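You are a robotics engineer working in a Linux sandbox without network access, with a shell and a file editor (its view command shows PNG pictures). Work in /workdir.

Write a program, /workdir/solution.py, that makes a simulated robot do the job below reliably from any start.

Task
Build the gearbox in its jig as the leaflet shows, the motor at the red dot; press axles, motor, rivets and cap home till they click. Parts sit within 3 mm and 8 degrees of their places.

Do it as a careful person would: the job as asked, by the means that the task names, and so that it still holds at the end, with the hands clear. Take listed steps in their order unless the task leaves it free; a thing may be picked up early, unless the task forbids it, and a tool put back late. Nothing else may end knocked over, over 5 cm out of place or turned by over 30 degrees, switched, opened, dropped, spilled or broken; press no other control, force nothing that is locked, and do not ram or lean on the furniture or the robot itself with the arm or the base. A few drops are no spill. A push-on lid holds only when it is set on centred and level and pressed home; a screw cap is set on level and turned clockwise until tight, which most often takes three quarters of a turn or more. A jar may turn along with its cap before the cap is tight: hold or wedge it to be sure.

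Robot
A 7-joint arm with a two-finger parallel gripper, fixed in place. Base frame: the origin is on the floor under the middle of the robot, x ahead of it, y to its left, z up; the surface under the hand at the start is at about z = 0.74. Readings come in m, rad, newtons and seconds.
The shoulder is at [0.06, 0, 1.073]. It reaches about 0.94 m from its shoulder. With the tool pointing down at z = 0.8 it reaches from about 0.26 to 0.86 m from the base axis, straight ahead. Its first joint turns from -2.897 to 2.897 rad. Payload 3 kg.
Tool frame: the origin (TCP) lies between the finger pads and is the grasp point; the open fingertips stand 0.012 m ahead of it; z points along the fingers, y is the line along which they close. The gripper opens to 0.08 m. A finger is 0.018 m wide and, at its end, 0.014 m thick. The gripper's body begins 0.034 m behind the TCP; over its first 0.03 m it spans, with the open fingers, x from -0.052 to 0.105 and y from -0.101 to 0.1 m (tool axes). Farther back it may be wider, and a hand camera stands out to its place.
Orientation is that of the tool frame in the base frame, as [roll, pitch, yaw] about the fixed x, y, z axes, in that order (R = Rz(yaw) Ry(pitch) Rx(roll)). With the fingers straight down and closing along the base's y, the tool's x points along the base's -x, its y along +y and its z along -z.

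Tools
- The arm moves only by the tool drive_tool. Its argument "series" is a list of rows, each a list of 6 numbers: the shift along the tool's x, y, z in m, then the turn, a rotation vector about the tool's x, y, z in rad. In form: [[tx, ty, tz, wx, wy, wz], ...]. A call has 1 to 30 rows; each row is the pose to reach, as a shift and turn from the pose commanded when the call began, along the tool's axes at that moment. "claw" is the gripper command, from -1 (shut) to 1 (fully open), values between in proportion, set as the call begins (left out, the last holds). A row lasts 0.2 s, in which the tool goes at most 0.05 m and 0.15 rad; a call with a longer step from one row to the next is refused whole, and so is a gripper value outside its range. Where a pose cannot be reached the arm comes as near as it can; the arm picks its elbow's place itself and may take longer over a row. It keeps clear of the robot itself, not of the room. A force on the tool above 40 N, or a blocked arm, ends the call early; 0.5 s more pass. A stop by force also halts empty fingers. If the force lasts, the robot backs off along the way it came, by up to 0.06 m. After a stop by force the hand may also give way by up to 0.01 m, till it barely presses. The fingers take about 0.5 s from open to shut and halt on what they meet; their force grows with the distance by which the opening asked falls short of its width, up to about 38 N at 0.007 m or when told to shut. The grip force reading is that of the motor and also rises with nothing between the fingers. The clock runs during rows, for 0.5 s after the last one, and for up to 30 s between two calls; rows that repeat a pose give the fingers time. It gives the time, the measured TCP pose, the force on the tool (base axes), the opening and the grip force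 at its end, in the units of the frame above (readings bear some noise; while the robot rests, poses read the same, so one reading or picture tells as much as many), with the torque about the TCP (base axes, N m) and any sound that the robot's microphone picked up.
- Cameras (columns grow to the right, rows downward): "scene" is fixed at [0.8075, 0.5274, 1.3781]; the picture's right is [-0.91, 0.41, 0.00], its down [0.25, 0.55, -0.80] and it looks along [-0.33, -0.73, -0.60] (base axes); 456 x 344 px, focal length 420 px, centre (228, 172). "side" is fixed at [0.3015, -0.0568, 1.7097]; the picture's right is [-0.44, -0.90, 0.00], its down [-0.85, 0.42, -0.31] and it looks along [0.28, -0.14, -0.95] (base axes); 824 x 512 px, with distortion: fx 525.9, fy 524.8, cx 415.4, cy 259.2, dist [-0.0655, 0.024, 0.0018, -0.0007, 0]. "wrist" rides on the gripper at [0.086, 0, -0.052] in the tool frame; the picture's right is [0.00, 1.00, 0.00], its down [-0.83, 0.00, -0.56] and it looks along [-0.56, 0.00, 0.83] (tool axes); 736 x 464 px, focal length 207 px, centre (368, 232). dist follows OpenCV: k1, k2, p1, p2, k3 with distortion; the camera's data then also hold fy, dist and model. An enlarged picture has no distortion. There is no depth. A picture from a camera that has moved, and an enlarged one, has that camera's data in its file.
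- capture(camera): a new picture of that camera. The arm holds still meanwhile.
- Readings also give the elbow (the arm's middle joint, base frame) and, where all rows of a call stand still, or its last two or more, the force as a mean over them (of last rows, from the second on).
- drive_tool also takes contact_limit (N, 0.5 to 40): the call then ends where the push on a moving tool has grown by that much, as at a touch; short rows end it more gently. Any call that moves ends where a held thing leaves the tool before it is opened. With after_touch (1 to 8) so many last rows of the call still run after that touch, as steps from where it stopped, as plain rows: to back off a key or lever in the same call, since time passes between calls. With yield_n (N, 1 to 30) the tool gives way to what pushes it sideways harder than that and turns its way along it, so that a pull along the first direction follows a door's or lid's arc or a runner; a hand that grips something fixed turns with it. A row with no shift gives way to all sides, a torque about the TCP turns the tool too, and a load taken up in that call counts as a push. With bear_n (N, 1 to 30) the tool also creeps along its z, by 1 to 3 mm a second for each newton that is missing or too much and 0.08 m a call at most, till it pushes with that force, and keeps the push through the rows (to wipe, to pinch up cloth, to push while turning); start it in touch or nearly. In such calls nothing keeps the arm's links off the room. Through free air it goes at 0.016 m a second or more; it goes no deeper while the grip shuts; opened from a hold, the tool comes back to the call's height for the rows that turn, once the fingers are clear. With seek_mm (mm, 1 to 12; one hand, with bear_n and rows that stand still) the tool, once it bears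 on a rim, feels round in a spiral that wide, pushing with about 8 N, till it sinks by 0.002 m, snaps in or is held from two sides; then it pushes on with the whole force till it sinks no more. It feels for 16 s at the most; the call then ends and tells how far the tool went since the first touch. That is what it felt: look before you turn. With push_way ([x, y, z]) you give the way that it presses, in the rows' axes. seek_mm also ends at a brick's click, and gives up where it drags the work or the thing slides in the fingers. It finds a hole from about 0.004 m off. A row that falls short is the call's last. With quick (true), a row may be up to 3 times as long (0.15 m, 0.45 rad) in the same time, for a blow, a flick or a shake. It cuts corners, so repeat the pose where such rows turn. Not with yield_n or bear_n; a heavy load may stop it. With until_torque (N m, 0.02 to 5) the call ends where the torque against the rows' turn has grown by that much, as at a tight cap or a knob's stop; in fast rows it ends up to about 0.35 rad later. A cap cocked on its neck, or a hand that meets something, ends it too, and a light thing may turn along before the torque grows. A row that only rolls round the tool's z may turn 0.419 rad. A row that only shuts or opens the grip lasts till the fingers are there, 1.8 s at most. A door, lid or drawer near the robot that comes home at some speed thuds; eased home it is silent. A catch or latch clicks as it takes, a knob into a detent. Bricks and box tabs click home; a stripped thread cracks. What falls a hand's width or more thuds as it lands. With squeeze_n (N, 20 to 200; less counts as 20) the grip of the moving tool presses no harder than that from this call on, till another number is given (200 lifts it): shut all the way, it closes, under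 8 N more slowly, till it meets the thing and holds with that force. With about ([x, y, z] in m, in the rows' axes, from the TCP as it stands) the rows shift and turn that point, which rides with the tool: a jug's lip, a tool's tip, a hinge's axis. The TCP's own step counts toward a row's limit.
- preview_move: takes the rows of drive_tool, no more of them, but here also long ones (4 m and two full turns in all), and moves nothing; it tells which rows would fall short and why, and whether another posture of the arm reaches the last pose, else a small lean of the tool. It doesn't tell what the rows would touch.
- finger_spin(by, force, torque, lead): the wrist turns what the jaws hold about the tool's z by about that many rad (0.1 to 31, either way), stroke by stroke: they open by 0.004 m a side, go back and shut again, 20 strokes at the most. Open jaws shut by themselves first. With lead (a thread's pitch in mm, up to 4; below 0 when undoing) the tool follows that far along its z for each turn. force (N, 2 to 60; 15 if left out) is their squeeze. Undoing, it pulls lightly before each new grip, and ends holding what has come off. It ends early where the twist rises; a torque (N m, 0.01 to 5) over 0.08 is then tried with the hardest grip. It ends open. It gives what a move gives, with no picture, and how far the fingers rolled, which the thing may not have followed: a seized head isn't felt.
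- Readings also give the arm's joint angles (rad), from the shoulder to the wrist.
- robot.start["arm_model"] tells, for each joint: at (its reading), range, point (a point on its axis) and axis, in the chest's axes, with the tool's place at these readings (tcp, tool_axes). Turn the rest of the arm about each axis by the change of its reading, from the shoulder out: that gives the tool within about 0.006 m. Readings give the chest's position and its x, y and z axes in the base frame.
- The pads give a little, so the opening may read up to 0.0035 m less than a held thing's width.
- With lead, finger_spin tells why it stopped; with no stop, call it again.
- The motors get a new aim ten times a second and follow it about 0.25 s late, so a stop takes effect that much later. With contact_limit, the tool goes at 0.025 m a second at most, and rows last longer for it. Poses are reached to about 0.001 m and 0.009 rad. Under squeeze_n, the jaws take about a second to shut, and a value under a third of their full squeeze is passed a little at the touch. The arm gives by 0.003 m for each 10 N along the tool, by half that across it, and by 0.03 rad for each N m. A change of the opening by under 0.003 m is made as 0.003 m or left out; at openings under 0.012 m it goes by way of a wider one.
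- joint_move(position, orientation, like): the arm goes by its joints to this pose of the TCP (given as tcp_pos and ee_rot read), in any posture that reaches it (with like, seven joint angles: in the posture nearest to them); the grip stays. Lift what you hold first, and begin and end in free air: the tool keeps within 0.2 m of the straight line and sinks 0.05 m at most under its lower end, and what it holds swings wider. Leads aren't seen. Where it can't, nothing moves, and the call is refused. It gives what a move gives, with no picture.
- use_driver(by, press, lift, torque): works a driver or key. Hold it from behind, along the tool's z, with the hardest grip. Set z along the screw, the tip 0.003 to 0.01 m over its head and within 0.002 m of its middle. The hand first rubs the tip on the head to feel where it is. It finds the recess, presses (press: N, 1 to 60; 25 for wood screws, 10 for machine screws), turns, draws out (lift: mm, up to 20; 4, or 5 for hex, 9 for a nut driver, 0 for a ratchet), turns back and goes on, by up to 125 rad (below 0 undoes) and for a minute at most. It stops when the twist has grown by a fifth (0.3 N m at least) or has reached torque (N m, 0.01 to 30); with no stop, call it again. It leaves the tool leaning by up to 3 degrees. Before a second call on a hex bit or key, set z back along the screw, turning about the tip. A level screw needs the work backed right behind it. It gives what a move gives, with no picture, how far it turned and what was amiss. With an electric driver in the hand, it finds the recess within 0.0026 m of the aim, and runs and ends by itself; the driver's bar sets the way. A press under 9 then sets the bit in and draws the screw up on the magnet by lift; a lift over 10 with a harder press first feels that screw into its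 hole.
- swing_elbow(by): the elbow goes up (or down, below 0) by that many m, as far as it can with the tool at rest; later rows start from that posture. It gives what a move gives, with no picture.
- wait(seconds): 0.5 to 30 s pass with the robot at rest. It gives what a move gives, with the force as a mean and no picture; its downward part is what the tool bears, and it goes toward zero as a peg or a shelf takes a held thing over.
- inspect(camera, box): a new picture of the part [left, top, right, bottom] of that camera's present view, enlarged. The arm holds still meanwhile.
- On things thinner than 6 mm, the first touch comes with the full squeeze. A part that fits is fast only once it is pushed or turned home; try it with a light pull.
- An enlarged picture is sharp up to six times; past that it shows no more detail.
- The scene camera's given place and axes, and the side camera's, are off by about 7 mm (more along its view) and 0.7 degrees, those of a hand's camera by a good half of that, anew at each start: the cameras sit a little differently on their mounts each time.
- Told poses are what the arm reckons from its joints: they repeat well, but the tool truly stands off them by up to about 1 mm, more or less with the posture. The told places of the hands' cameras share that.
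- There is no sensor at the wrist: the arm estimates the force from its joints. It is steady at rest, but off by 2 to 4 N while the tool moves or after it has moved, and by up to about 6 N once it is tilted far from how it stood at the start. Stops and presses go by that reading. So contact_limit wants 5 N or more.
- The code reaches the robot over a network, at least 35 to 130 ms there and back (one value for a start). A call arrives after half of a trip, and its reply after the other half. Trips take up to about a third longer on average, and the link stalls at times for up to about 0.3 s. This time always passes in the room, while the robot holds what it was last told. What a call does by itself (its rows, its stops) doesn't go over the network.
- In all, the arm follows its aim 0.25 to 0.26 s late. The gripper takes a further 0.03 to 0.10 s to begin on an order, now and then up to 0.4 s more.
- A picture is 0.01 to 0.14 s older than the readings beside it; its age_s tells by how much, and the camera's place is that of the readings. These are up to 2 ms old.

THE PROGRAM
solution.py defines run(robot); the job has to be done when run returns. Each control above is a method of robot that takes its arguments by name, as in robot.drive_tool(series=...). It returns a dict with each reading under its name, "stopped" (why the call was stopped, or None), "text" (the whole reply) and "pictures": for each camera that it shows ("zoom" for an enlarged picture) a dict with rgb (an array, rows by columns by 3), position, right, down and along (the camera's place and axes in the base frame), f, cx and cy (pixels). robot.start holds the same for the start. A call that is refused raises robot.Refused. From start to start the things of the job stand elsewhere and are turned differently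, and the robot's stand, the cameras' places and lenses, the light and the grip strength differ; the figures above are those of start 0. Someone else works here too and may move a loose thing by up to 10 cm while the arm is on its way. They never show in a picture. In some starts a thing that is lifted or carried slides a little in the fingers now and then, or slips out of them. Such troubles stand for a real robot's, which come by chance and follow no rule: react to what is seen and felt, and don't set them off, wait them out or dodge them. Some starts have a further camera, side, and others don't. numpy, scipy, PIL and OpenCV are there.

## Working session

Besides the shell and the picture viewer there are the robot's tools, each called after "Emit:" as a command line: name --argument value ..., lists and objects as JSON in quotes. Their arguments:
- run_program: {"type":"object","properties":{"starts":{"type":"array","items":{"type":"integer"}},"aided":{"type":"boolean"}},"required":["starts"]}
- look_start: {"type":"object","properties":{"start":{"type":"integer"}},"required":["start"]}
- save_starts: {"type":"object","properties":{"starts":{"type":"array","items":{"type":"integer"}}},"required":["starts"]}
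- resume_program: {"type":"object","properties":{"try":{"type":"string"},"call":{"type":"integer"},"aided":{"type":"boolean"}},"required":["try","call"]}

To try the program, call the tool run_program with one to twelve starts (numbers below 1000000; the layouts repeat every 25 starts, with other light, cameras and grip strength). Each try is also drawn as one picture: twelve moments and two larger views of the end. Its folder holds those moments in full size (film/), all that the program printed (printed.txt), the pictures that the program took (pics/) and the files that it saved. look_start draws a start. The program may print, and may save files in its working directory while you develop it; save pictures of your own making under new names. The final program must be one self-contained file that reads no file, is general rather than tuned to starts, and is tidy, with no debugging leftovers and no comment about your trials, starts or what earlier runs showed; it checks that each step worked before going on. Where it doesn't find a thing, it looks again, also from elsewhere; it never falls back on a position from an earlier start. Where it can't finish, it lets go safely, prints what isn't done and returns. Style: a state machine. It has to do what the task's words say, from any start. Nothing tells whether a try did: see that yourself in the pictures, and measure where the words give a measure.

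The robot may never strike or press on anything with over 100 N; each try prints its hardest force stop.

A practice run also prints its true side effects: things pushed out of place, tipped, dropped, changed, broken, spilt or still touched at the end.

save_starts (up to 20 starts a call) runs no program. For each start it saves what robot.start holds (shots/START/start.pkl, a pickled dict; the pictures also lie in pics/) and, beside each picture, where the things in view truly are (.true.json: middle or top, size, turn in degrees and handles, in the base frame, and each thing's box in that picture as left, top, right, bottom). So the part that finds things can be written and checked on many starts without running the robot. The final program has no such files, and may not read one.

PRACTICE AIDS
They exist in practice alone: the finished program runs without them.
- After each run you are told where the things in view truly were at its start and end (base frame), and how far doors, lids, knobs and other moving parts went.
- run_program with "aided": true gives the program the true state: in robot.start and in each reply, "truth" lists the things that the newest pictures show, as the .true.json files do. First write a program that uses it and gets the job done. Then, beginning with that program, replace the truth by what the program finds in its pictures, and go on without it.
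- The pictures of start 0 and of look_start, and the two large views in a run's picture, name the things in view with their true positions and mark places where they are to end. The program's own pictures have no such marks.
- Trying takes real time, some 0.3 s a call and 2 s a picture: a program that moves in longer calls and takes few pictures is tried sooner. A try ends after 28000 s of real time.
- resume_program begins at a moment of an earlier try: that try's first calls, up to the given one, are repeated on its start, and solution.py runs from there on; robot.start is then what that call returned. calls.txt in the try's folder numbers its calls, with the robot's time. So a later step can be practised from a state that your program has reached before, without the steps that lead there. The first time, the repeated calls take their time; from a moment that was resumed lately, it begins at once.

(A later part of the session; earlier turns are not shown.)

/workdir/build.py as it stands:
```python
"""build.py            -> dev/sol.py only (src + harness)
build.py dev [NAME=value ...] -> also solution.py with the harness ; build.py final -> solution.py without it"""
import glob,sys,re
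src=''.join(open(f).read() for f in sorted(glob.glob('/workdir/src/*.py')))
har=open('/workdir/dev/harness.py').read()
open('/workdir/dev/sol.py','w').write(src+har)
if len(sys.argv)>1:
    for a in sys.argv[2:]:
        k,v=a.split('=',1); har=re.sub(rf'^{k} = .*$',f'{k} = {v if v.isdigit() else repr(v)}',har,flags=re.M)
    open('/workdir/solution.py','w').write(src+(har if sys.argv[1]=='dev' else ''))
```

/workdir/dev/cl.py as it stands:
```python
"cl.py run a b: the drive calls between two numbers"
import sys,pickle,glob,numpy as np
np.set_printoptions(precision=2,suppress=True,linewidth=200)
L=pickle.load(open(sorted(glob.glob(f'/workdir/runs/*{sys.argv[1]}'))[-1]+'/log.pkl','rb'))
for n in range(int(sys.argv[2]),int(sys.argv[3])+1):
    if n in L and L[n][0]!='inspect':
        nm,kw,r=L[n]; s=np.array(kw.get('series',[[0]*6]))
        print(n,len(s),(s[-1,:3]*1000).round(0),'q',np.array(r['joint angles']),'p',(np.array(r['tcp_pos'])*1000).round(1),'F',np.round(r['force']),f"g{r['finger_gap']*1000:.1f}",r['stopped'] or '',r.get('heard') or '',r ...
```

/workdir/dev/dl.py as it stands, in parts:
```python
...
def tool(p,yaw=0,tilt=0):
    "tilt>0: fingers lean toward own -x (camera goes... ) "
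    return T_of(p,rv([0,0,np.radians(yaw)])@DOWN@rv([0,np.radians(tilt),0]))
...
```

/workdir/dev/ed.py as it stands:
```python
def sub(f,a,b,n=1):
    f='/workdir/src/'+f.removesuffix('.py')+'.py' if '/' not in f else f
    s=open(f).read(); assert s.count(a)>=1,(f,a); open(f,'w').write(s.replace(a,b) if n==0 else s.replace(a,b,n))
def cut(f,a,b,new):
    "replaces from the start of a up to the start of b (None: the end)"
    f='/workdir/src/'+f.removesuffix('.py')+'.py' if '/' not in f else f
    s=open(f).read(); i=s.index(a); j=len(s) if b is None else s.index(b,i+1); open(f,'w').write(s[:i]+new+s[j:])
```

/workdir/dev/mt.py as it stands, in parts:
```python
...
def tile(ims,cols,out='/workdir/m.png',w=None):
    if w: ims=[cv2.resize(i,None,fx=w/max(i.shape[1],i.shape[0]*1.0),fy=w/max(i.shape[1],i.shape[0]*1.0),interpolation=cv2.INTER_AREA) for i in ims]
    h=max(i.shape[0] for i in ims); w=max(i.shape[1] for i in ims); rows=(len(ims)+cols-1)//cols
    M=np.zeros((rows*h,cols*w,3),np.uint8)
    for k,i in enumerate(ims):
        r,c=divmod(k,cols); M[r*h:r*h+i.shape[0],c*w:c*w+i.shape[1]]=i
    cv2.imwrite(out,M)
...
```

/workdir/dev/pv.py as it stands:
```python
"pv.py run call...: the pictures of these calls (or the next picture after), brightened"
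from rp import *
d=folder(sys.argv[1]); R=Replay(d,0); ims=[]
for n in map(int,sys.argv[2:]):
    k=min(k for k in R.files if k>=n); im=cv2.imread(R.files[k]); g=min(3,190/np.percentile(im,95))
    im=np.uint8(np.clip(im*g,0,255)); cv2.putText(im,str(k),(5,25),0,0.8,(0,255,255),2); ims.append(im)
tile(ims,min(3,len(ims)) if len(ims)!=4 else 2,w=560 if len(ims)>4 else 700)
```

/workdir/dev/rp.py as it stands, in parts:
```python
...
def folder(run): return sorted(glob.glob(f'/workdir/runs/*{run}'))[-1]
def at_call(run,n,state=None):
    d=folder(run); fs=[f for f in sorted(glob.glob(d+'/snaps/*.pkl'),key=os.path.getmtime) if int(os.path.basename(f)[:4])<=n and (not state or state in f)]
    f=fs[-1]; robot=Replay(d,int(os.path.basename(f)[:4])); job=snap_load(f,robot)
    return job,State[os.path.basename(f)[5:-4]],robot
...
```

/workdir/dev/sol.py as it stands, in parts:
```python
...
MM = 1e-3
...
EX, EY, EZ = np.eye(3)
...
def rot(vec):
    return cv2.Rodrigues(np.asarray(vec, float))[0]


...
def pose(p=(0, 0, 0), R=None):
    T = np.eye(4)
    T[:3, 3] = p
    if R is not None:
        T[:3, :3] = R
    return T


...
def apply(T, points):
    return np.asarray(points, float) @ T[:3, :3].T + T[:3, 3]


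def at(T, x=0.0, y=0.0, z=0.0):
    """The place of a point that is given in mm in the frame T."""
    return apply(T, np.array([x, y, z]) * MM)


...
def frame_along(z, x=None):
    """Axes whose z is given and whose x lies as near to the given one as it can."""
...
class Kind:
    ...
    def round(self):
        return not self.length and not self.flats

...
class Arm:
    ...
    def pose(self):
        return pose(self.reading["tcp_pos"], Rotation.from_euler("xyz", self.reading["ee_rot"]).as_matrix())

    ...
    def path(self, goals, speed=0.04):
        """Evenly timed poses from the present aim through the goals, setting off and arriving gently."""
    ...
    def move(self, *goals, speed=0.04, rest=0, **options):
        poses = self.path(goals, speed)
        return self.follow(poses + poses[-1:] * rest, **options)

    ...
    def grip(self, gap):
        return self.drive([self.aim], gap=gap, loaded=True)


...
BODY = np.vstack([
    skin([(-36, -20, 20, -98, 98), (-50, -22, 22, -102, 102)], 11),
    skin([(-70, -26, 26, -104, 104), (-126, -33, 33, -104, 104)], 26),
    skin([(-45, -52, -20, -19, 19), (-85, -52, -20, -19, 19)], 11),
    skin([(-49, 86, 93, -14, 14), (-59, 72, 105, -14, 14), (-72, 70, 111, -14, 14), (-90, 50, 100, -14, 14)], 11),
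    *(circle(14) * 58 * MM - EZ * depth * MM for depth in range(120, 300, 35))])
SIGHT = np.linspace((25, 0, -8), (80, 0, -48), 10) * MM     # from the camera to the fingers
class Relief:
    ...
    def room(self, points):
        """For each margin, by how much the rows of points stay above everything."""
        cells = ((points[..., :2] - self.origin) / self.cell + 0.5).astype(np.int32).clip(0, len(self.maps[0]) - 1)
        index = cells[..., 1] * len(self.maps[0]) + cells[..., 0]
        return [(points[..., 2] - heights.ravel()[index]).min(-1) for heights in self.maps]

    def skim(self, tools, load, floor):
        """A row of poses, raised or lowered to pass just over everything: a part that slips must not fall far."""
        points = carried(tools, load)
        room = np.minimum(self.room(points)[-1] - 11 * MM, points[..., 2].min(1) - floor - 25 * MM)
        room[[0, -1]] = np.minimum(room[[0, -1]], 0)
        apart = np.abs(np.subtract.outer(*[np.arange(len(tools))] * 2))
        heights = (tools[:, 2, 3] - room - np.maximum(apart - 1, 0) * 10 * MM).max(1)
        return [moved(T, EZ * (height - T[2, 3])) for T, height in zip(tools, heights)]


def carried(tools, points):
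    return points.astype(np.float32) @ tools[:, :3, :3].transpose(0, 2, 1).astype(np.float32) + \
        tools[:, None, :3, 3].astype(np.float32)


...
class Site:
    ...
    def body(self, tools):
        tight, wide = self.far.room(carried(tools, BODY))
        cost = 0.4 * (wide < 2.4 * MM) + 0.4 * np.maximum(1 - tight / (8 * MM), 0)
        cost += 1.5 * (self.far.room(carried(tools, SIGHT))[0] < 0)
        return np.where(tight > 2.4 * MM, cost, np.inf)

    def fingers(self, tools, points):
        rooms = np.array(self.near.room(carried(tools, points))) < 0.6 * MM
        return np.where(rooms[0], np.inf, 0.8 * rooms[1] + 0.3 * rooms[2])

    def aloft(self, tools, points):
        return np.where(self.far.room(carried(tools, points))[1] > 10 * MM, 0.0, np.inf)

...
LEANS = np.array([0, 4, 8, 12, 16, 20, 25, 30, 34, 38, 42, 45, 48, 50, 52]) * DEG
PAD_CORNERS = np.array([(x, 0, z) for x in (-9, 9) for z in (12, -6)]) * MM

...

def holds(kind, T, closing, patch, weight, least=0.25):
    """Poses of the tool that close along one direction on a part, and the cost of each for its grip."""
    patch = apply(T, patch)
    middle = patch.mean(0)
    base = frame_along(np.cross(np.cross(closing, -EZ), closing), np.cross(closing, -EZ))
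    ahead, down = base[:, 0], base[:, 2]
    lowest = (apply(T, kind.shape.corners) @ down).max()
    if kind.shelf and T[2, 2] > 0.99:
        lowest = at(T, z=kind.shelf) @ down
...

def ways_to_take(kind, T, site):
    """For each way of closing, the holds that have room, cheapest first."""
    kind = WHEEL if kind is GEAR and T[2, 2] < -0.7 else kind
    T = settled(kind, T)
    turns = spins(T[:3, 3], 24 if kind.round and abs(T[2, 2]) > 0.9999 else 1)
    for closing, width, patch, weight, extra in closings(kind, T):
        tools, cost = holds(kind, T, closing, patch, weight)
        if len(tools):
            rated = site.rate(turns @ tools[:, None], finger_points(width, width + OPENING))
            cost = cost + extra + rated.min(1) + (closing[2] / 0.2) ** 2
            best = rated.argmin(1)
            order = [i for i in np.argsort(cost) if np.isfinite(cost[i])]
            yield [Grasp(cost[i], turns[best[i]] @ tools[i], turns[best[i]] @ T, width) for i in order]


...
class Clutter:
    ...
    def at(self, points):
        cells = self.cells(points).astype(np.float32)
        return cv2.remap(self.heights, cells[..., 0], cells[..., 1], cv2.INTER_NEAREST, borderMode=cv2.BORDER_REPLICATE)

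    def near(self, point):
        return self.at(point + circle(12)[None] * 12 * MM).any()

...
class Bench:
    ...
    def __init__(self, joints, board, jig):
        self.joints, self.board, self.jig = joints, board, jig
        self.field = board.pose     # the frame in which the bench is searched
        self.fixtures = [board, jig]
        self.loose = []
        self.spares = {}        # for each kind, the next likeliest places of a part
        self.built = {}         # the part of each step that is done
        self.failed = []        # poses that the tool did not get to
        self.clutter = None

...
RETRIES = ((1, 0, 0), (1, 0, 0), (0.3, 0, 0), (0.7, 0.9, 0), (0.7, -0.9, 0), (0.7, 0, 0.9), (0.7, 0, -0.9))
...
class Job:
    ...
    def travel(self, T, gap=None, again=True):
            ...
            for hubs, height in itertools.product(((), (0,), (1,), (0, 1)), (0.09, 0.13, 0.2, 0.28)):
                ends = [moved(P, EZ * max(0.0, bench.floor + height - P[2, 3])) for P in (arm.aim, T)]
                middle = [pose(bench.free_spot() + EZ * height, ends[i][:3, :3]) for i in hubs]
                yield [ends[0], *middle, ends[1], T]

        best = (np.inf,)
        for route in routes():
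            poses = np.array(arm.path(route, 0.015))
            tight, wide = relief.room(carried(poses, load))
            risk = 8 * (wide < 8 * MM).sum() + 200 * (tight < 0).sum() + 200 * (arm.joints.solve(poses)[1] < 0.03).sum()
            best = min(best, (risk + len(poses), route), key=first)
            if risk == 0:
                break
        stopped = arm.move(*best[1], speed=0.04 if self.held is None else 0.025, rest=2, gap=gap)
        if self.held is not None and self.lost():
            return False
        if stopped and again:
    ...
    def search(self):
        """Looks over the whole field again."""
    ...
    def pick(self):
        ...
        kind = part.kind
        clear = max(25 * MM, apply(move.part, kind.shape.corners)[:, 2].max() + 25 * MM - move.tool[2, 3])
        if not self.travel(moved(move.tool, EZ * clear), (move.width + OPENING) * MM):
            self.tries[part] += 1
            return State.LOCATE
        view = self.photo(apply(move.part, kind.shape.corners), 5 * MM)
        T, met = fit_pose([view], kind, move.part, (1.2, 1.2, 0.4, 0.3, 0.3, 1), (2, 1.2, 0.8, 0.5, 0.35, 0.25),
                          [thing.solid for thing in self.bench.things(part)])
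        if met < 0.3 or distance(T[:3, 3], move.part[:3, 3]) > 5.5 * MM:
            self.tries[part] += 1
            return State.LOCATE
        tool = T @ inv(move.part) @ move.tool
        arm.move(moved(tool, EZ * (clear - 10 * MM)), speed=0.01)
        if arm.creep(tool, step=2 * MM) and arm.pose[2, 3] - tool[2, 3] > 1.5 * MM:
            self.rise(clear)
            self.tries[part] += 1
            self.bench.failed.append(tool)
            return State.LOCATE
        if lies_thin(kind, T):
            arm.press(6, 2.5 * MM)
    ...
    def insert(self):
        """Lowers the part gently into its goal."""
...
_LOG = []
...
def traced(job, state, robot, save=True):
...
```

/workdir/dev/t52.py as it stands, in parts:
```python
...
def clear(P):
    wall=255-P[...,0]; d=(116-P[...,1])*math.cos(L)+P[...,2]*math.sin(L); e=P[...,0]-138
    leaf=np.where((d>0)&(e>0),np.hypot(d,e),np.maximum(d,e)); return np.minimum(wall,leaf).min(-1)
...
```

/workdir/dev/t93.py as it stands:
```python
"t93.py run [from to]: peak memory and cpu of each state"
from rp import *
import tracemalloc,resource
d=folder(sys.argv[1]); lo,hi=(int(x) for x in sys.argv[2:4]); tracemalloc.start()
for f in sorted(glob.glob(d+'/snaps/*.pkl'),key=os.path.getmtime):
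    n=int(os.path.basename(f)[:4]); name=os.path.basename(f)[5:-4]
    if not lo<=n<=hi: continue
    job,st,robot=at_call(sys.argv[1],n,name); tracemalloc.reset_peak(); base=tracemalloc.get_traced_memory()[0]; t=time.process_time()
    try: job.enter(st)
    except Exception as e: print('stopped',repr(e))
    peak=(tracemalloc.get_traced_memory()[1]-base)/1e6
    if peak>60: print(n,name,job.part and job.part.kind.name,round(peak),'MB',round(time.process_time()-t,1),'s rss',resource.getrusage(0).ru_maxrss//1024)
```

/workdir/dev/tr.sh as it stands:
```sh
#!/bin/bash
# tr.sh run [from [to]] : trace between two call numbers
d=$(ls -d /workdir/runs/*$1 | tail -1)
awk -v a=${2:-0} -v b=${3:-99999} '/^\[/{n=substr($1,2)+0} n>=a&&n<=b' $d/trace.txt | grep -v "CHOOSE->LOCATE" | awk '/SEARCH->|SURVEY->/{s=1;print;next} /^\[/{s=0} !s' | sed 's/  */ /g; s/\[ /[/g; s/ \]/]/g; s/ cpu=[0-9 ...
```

```bash
cd /workdir && cat > /tmp/e4.py <<'EOF'
import sys; sys.path.insert(0,'/workdir/dev')
from ed import *
sub('f_plan','''    def skim(self, tools''','''    def clearance(self, tools, points):
        """The same for points that ride on each of many poses of the tool."""
        return np.hstack([self.room(carried(tools[i:i + 64], points)) for i in range(0, len(tools), 64)])

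    def skim(self, tools''')
sub('f_plan','self.far.room(carried(tools, BODY))','self.far.clearance(tools, BODY)')
sub('f_plan','self.far.room(carried(tools, SIGHT))','self.far.clearance(tools, SIGHT)')
sub('f_plan','np.array(self.near.room(carried(tools, points)))','self.near.clearance(tools, points)')
sub('f_plan','self.far.room(carried(tools, points))','self.far.clearance(tools, points)')
sub('j_job','relief.room(carried(poses, load))','relief.clearance(poses, load)')
cut('f_plan','def holds(kind, T, closing','def ways_to_take','''def grip_costs(kind, T, tools, patch, weight, least):
    """How poorly the pads hold a part from each pose of the tool; infinite where they meet too little of it."""
    def in_tools(points):
        return np.einsum("hpi,hij->hpj", points - tools[:, None, :3, 3], tools[:, :3, :3]) / MM

    seen = in_tools(patch)
    inside = np.minimum(np.minimum(9 - np.abs(seen[..., 0]), 12 - seen[..., 2]), seen[..., 2] + 6)
    cover = np.clip(inside / 2, 0, 1) * weight
    share = cover.sum(1)
    contact = (cover[..., None] * seen).sum(1) / np.maximum(share, 1e-9)[:, None]
    cost = 3 * (1 - np.minimum(share, 1)) ** 2 + 0.3 * (contact[:, 0] / 6) ** 2 + 0.2 * ((contact[:, 2] - 6) / 6) ** 2
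    good = (share > least) & (in_tools(apply(T, kind.shape.corners))[..., 2].min(1) > -31)
    if kind.shelf:
        good &= ((carried(tools, PAD_CORNERS) - T[:3, 3]) @ T[:3, 2]).min(1) > (kind.shelf + 0.6) * MM
    return np.where(good, cost, np.inf)


def holds(kind, T, closing, patch, weight, least=0.25):
    """Poses of the tool that close along one direction on a part, and the cost of each for its grip."""
    patch = apply(T, patch)
    middle = patch.mean(0)
    base = frame_along(np.cross(np.cross(closing, -EZ), closing), np.cross(closing, -EZ))
    ahead, down = base[:, 0], base[:, 2]
    lowest = (apply(T, kind.shape.corners) @ down).max()
    if kind.shelf and T[2, 2] > 0.99:
        lowest = at(T, z=kind.shelf) @ down
    span = np.abs((patch - middle) @ ahead).max() / MM
    shifts = np.arange(-60, 61, 10.0) if kind.length else np.arange(-24, 24.1, 1.5)
    shifts = shifts[np.abs(shifts) < span + (0 if kind.length else 7)]
    offsets = np.array([ahead * shift - down * rise for shift, rise in itertools.product(shifts, RISES)]) * MM
    tools, costs = [], []
    for lean in np.r_[-LEANS[:0:-1], LEANS]:
        R = base @ rot(EY * lean)
        centre = R @ np.array([-5.5 * np.sin(2 * lean), 0, 7]) * MM
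        depth = lowest - (PAD_CORNERS @ R.T @ down).max() - middle @ down
        tools.append(np.tile(pose(middle - ahead * (centre @ ahead) + down * depth, R), (len(offsets), 1, 1)))
        tools[-1][:, :3, 3] += offsets
        costs.append(grip_costs(kind, T, tools[-1], patch, weight, least))
    tools, cost = np.concatenate(tools), np.concatenate(costs)
    if kind.length:
        cost += (((tools[:, :3, 3] - middle) @ ahead) / (40 * MM)) ** 2
    return tools[np.isfinite(cost)], cost[np.isfinite(cost)]


''')
sub('f_plan','''PAD_CORNERS = np''','''RISES = np.r_[-4, -2, 0.8, 1.6, 2.6, 4, 5.5, 7, 8.5, 10:28:2]     # of the fingertips over a part's underside, in mm
PAD_CORNERS = np''')
EOF
python /tmp/e4.py && python build.py && cd dev && timeout 550 python -u t93.py 041_start314 26 75; cat > t94.py <<'EOF'
"t94.py run...: replans every PLAN state and compares with the trace"
from rp import *
import re,resource
for run in sys.argv[1:]:
    d=folder(run); old={int(m[1]):m[2] for m in re.finditer(r'\[(\d+)\] PLAN->PICK .*? (goal=.*?) q3',open(d+'/trace.txt').read())}; bad=0; t=time.process_time()
    for n,s in old.items():
        job,st,robot=at_call(run,n,'PLAN'); traced(job,st,robot,False); new=re.search(r'(goal=.*?) q3',sol._LOG[0]); sol._LOG.clear()
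        if not new or new[1].split(' mid')[0]!=s.split(' mid')[0]: print(n,s,'|',new and new[1]); bad+=1
    print(run,len(old),bad,round(time.process_time()-t),'s',resource.getrusage(0).ru_maxrss//1024,'MB')
EOF
python -u t94.py 041_start314
```

```text
42 LOCATE axle 77 MB 4.8 s rss 208
46 PLAN axle 80 MB 2.7 s rss 211
68 LOCATE axle 77 MB 4.7 s rss 211
72 PLAN axle 83 MB 2.9 s rss 217
041_start314 30 0 43 s 194 MB
```

```bash
cd /workdir && python dev/an.py 041 | cut -c1-330 | grep -E "==|SEARCH|x |noplan|pick|POP|THUD|BLOCK|C\(|A[0-9]|aside|home"
```

```text
== 041_start306 
232 motor: L232(.69 t89) seat6.5,30/59 A244(h.72 d1.1 r1 g.77) C(0.1 0.9 0.7) home0.9,0/0 P19 * 
306 blue sleeve: L306(.94 t0) seat0.2,0/0 pick310>LOCATE[met=0.12 gap=14.2] L312(0.35 t0)>SEARCH SEARCH316 L334(.93 t0) seat0.2,0/0 A346(h.96 d1.6 r0 g.70) 
369 rivet: L369(.77 t90) aside13.5,20/20 pick373>LOCATE[met=0.88 row 8: the forc gap=21.1] L378(.77 t90) aside14.9,42/42 L399(.74 t90) aside17.4,8/8 
437 rivet: L437(.79 t90) seat9.3,48/42 C(0.0 1.3 0.1 ) home0.3,0/0 P20 * L475(.78 t90) seat6.2,50/40 C(0.0 1.4 0.0) home0.3,0/0 P17 * L514(.80 t90) lying10.9,0/0 L529(.78 t90) seat5.9,50/40 C(0.0 1.4 0.7) home0.3,0/0 P19 * L566(.80 t90) seat5.4,50/40 C(0.0 1.3 0.1) home0.3,0/0 P18 * 
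== 041_start310 SEARCH38 
60 case: L60(.73 t0) aside12.2,16/16 L76(.71 t0) seat0.2,0/0 pick80>LOCATE[met=0.14 gap=59.5] L82(.14 t0)>SEARCH SEARCH86 L104(.73 t0) seat0.2,0/0 
== 041_start312 
229 motor: L229(.75 t90) holder6.6,48/42 A242(h.55 d0.8 r5 g.87) L251(.63 t0) seat0.7,0/0 C(0.0 1. 0.1) home0.9,0/0 P14 * 
344 blue sleeve: L344(.91 t0) seat0.2,0/0 A356(h.96 d2.0 r0 g.71) 
405 rivet: L405(.80 t90) holder8.1,50/40 L423(.79 t0) seat0.3,0/0 P17 * L448(.78 t90) lying10.8,0/0 L463(.80 t90) seat5.8,50/40 C(0.0 1.3 0.5) home0.3,0/0 P16 * L498(.84 t90) lying9.5,0/0 L513(.82 t90) lying13.7,0/0 L529(.81 t90) seat5.9,50/40 C(0.2 1.4 0.4 ) home0.3,0/0 P17 * L566(.79 t90) aside13.4,30/30 CARRY577>SEARCH THUD57
== 041_start313 
34 case: L34(.76 t0) seat0.1,0/0 A46(h.80 d2.6 r1 g.82) 
206 output gear: L206(.82 t0) seat0.0,0/0 CARRY217>SEARCH SEARCH219 L237(.82 t0) seat0.0,0/0 
257 motor: L257(.73 t74) seat3.7,20/54 C(0.2 1.5 1.7) home0.9,0/0 P18 * 
333 blue sleeve: L333(.87 t0) seat2.3,8/8 pick337>LOCATE[met=0.14 gap=16.5] L339(.75 t0) seat2.3,8/8 pick343>LOCATE[met=0.10 gap=16.5] L345(.91 t0) seat2.3,8/8 pick349>LOCATE[met=0.12 gap=16.5] L351(.90 t0) seat2.3,8/8 pick355>LOCATE[met=0.12 gap=16.5] L357( t0)>SEARCH SEARCH357 SEARCH376 L397(.93 t0) seat1.3,8/8 
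417 rivet: L417(.84 t90) lying13.2,34/34 CARRY429>SEARCH SEARCH431 L449(.72 t90) rake14.3,38/3 L473(0.13 t90)>SEARCH SEARCH478 L496(.85 t91) aside12.3,16/16 
532 rivet: L532(.83 t90) lying9.7,0/0 L547(.80 t90) holder8.0,52/38 L565(.81 t0) seat0.3,0/0 A577(h.76 d1.1 r3 g.80) P17 * L588(.83 t90) seat7.7,48/42 C(0.1 1.6 0.2) home0.3,0/0 P16 * L624(.80 t90) seat7.9,50/40 C(0.0 1.2 0.3) home0.3,0/0 P16 * L660(.83 t90) seat5.5,48/42 C(0.1 1.2 0.2 ) home0.3,0/0 P15 * 
715 cap: L715(.91 t0) seat2.7,25/25 C(0.0 1.5 0.0) home0.2,0/0 P7 *
== 041_start314 
42 axle: L42(.72 t0) seat0.0,0/0 P18 * L68(.71 t0) seat0.0,0/0 P16 * L91(.71 t0) seat0.0,0/0 P16 * L118(.72 t0) seat0.0,0/0 A130(h.88 d1.0 r0 g.77) P18 * 
226 motor: L226(.68 t0) seat0.9,0/0 C(0.0 1.1 0.4 ) home0.9,0/0 P19 * 
301 blue sleeve: L301(.91 t0) seat0.4,0/0 A315(h.94 d1.1 r1 g.71) 
354 rivet: L354(.84 t90) aside11.3,0/0 
389 rivet: L389(.85 t90) lying9.4,0/0 L404(.82 t90) holder7.8,52/38 L422(.79 t0) seat0.3,0/0 A434(h.88 d1.0 r1 g.72) P17 * L445(.81 t89) seat5.8,50/39 C(0.1 1.4 0.2) home0.3,0/0 P16 * L480(.83 t90) seat5.4,50/40 C(0.1 1.4 0.3) home0.3,0/0 P16 * L514(.84 t90) seat7.4,45/45 C(0.0 1.5 0.2) home0.3,0/0 P16 * 
== 041_start316 
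51 axle: L51(.72 t0) seat0.0,0/0 A63(h.80 d1.1 r0 g.79) P17 * L77(.73 t0) seat0.0,0/0 P18 * L103(.70 t0) seat0.0,0/0 A115(h.94 d1.2 r0 g.75) P18 * L129(.72 t0) seat0.0,0/0 P15 * 
232 motor: L232(.74 t96) lying10.3,8/14 L247(.75 t89) seat5.0,30/59 A259(h.69 d1.7 r4 g.81) A262(h.76 d1.5 r1 g.82) C(0.3 0.9 1.1) home0.9,0/0 P18 * 
346 rivet: L346(.77 t89) aside11.3,0/0 L361(0.20 t90)>SEARCH SEARCH365 L386(.85 t91) rake10.0,38/10 L409(.87 t90) lying10.9,0/0 
425 cap: L425(.85 t0) rake9.3,48/13 A437(h.89 d1.3 r0 g.62) L449(.90 t0) upright3.3,0/0 
486 rivet: L486(.80 t91) holder7.9,50/41 L507(.77 t0) seat0.3,0/0 P15 * L533(.80 t90) seat5.8,50/40 C(0.1 1.4 0.6) home0.3,0/0 P13 * L568(.71 t90) lying9.9,8/8 L583(.82 t90) seat5.6,48/42 CARRY594>SEARCH SEARCH596 L614(.85 t180) lying13.6,48/27 L629(.80 t90) seat5.4,50/40 C(0.0 1.3 0.2) home0.3,0/0 P17 * L663(.67 t90) seat5.6,48
```

```bash
cd /workdir && grep -n "above 40\|force on the tool.*40\|row [0-9]*: the" runs/041_start316/trace.txt | grep -v contact_limit | cut -c1-220; W=200 dev/tr.sh 041_start316 340 425 | cut -c1-200; cd dev; python pv.py 041_start313 339 336 397 403
```

```text
445:    #595 [] row 5: the held thing left th  p=[ 520.1 -136.7  783.2] F=[1. 1. 0.] 
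541:    #737 ['claw=-0.5499999999999999'] row 1: the force on the tool   p=[620.7   5.6 809. ] F=[1. 1. 0.] 
[341] INSERT->RELEASE blue sleeve b=[-256.7 -100.47 58.08] t0 seat[0.3 20.51 0.11] t=580
[342] RELEASE->CHECK blue sleeve b=[-257.06 -100.41 42.61] t0 seat[0.14 5.04 0.16] t=583
[344] CHECK->CHOOSE blue sleeve b=[-256.95 -100.31 37.57] t0 seat[0. 0. 0.] t=583
 register met=0.76 d=[0.05 -0.77 0.19] r=0.13
 fit blue sleeve met=0.95 d=[0.08 -0.09 0.] r=[0.03 0.18 -0.]
 fit blue sleeve met=0.96 d=[0.05 -0.12 -2.44] r=[0.05 0.16 -0.]
 fit blue sleeve met=0.53 d=[-0.02 -0. -0.17] r=[-1.48 -1.46 -0.]
[346] LOCATE->PLAN rivet b=[-216.52 48.28 5.35] t89 t=595
 identify rivet score=0.77 d=[-0.05 -0.54 -0.24] tilt=89
[350] PLAN->PICK rivet b=[-216.52 48.28 5.35] t89 goal=aside cost=11.3 w=16.4 rough=True tilt 0->0 lift=6.3 mid=[0. -0.71 7.86] t=595
[350] PICK->CARRY rivet b=[-216.52 48.28 5.35] t89 gap=14.7 t=611
 fit rivet met=0.88 d=[-0.12 0.14 -0.02] r=[-0.04 0.01 0.53]
[357] CARRY->INSERT rivet b=[-216.52 48.28 5.35] t89 t=615
[358] INSERT->RELEASE rivet b=[-216.52 48.28 5.35] t89 t=617
[359] RELEASE->CHOOSE rivet b=[-55.64 -229.79 6.84] t89 t=620
[361] LOCATE->SEARCH rivet b=[195.16 3.28 4.98] t90 t=632
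 identify rivet score=-0.20 d=[-10.36 3.91 6.7] tilt=92
[365] SEARCH->CHOOSE rivet b=[195.16 3.28 4.98] t90 plate[129 -161 11]; roller[-131 -148 7].96; cap[225 64 4].54; rivet[90 21 11].62; rivet[-56 -230 7]; rivet[107 -5 11]; rivet[197 76 5].52 fix=[-1.93
[386] LOCATE->PLAN rivet b=[196.1 75.32 5.06] t91 t=684
 identify rivet score=0.85 d=[-0.7 0.78 0.15] tilt=91
[390] PLAN->PICK plate b=[129.21 -161.35 11.32] t0 goal=rake cost=10.0 w=54.0 rough=False tilt 38->10 lift=28.3 mid=[34.49 -0. 38.86] t=684
[390] PICK->CARRY plate b=[129.21 -161.35 11.32] t0 gap=53.0 t=726
 fit plate met=0.98 d=[-0.51 0.44 -0.08] r=[0.21 -0.36 -0.05]
[397] CARRY->ALIGN plate b=[129.21 -161.35 11.32] t0 t=731
[398] ALIGN->INSERT plate b=[173.13 55.89 69.99] t28 t=734
 register met=0.85 d=[1.37 -1.34 -0.41] r=-0.00
 hand 0.94 0.94 0.94 0.94 d=[-0.16 0.18 0.34] r=[-0.07 0.15 0.23] met=0.94
[401] INSERT->RAKE plate b=[173.13 55.89 69.99] t28 t=735
[402] RAKE->CARRY plate b=[173.13 55.89 69.99] t28 t=745
[405] CARRY->INSERT plate b=[173.13 55.89 69.99] t28 t=750
[406] INSERT->RELEASE plate b=[173.13 55.89 69.99] t28 t=752
[407] RELEASE->LOCATE rivet b=[184.44 8.9 5.06] t91 t=755
[409] LOCATE->PLAN rivet b=[182.01 2.02 4.97] t90 t=760
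 identify rivet score=0.87 d=[-6.87 2.44 -0.52] tilt=90
[413] PLAN->PICK rivet b=[182.01 2.02 4.97] t90 goal=lying cost=10.9 w=16.0 rough=False tilt 0->0 lift=5.4 mid=[0. 0. 7.85] t=760
[413] PICK->CARRY rivet b=[182.01 2.02 4.97] t90 gap=15.2 t=778
 fit rivet met=0.89 d=[-0.43 -1.35 0.25] r=[0.02 -0.1 0.11]
[421] CARRY->INSERT rivet b=[182.01 2.02 4.97] t90 t=782
[422] INSERT->RELEASE rivet b=[182.01 2.02 4.97] t90 t=784
[423] RELEASE->CHOOSE rivet b=[36.45 -281.66 5.69] t90 t=787
[425] LOCATE->PLAN cap b=[228.01 60.77 4.53] t0 t=798
 identify cap score=0.85 d=[-3.21 -2.53 0.49] tilt=0
```

```bash
cd /workdir && W=200 dev/tr.sh 041_start316 715 745 | cut -c1-200; python dev/cl.py 041_start316 730 740 | cut -c1-330
```

```text
[716] CHECK->CHOOSE roller b=[-232.96 -100.26 51.08] t0 seat[0. 0. 0.] t=1326
 register met=0.71 d=[-0.11 -0.27 -0.36] r=0.14
 fit roller met=0.87 d=[-0.07 0.15 -0.56] r=[0.05 0.01 0.]
[718] LOCATE->PLAN cap b=[141.15 -293.51 4.51] t0 t=1333
 identify cap score=0.92 d=[0.12 -0.85 -1.12] tilt=0
[722] PLAN->PICK cap b=[141.15 -293.51 4.51] t0 goal=seat cost=0.2 w=14.0 rough=False tilt 0->0 lift=0.0 mid=[0. 0. 8.3] t=1333
[722] PICK->CARRY cap b=[141.15 -293.51 4.51] t0 gap=12.7 t=1344
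 fit cap met=0.94 d=[0.25 0.29 0.04] r=[0. -0.01 0.]
[729] CARRY->ALIGN cap b=[141.15 -293.51 4.51] t0 t=1349
[730] ALIGN->INSERT cap b=[-232.6 -99.33 76.9] t0 seat[1. 15.33 0.3] t=1351
 register met=0.68 d=[-0.11 -0.26 -0.25] r=0.21
 hand 0.93 0.93 0.93 0.93 d=[0.08 -0.06 -0.13] r=[0.06 0.38 0.] met=0.93
[733] INSERT->PRESS cap b=[-232.6 -99.33 76.9] t0 seat[1. 15.33 0.3] t=1353
[734] PRESS->RELEASE cap b=[-232.6 -99.33 76.9] t0 seat[1. 15.33 0.3] t=1356
 #735 [] snap p=[620.5 5.3 809.9] F=[1. 2. 8.] 
[736] RELEASE->CHECK cap b=[-232.57 -100.07 61.88] t0 seat[0.43 0.3 0.1] t=1358
 #737 ['claw=-0.5499999999999999'] row 1: the force on the tool p=[620.7 5.6 809.] F=[1. 1. 0.] 
[738] CHECK->CHOOSE cap b=[-232.96 -100.26 61.58] t0 seat[0. 0. 0.] t=1358
 register met=0.74 d=[-0.11 -0.07 -0.63] r=0.11
 fit cap met=0.88 d=[-0. 0.24 0.32] r=[0.11 0.12 0.]
[740] CHOOSE->FINISH cap b=[-232.96 -100.26 61.58] t0 seat[0. 0. 0.] t=1358
[740] FINISH->DONE cap b=[-232.96 -100.26 61.58] t0 seat[0. 0. 0.] t=1361
730 22 [128. 401. -38.] q [ 0.03  0.44 -0.02  2.18  0.02  0.52 -0.  ] p [621.3   5.1 824.9] F [ 2. -0. -1.] g12.7   
733 5 [1. 1. 6.] q [ 0.03  0.45 -0.02  2.18  0.02  0.5  -0.  ] p [620.7   5.7 819.3] F [ 1.  0. -0.] g12.7   
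734 8 [0. 0. 9.] q [ 0.03  0.47 -0.02  2.18  0.02  0.49 -0.  ] p [620.9   5.7 811. ] F [0. 2. 4.] g12.7   
735 4 [ 1. -0.  4.] q [ 0.03  0.47 -0.02  2.18  0.02  0.48 -0.01] p [620.5   5.3 809.9] F [1. 2. 8.] g12.7  snap 
736 2 [-1.  0. -3.] q [ 0.03  0.47 -0.02  2.18  0.02  0.48 -0.  ] p [620.6   5.4 810. ] F [1. 0. 2.] g12.7   
737 1 [0. 0. 0.] q [ 0.03  0.48 -0.02  2.17  0.02  0.48 -0.  ] p [620.7   5.6 809. ] F [1. 1. 0.] g17.7 stopped in row 1: the force on the tool passed its limit at 40 N (the readings are from after the stop); the commanded pose is now the measured one  
738 6 [ -0.   0. -25.] q [ 0.03  0.42 -0.02  2.19  0.02  0.53 -0.  ] p [620.4   5.4 834.4] F [2. 1. 0.] g17.7   
```

View /workdir/m.png

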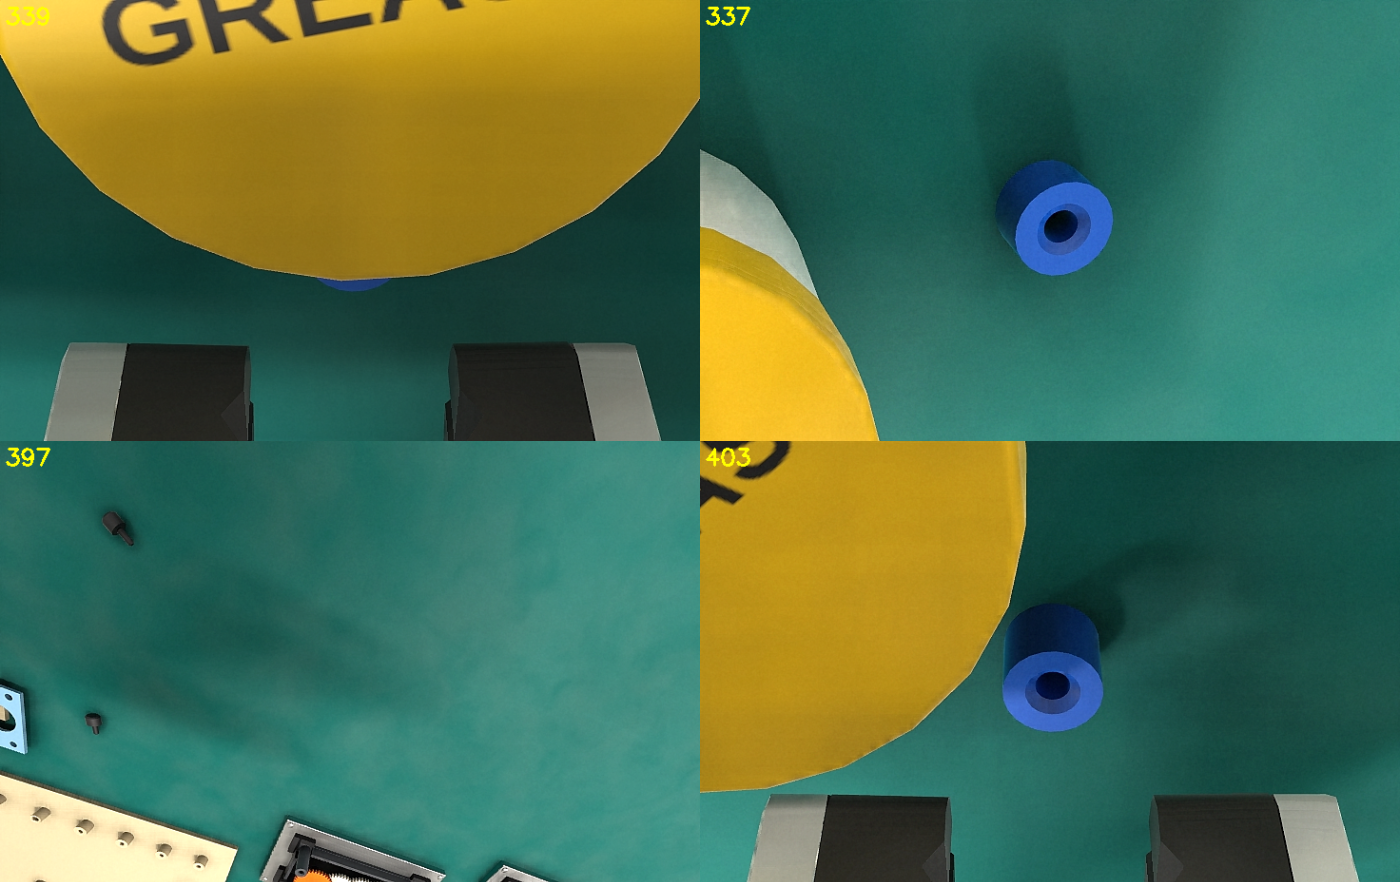

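```bash
cd /workdir && python - <<'EOF'
import sys; sys.path.insert(0,'/workdir/dev')
from ed import *
sub('j_job','''> 5.5 * MM:
            self.tries[part] += 1
''','''> 5.5 * MM:
            self.tries[part] += 1
            self.bench.failed.append(move.tool)
''')
sub('i_bench','# poses that the tool did not get to','# poses that the tool did not get to, or that were of no use')
EOF
python build.py && python build.py dev
```

```text
(no output)
```

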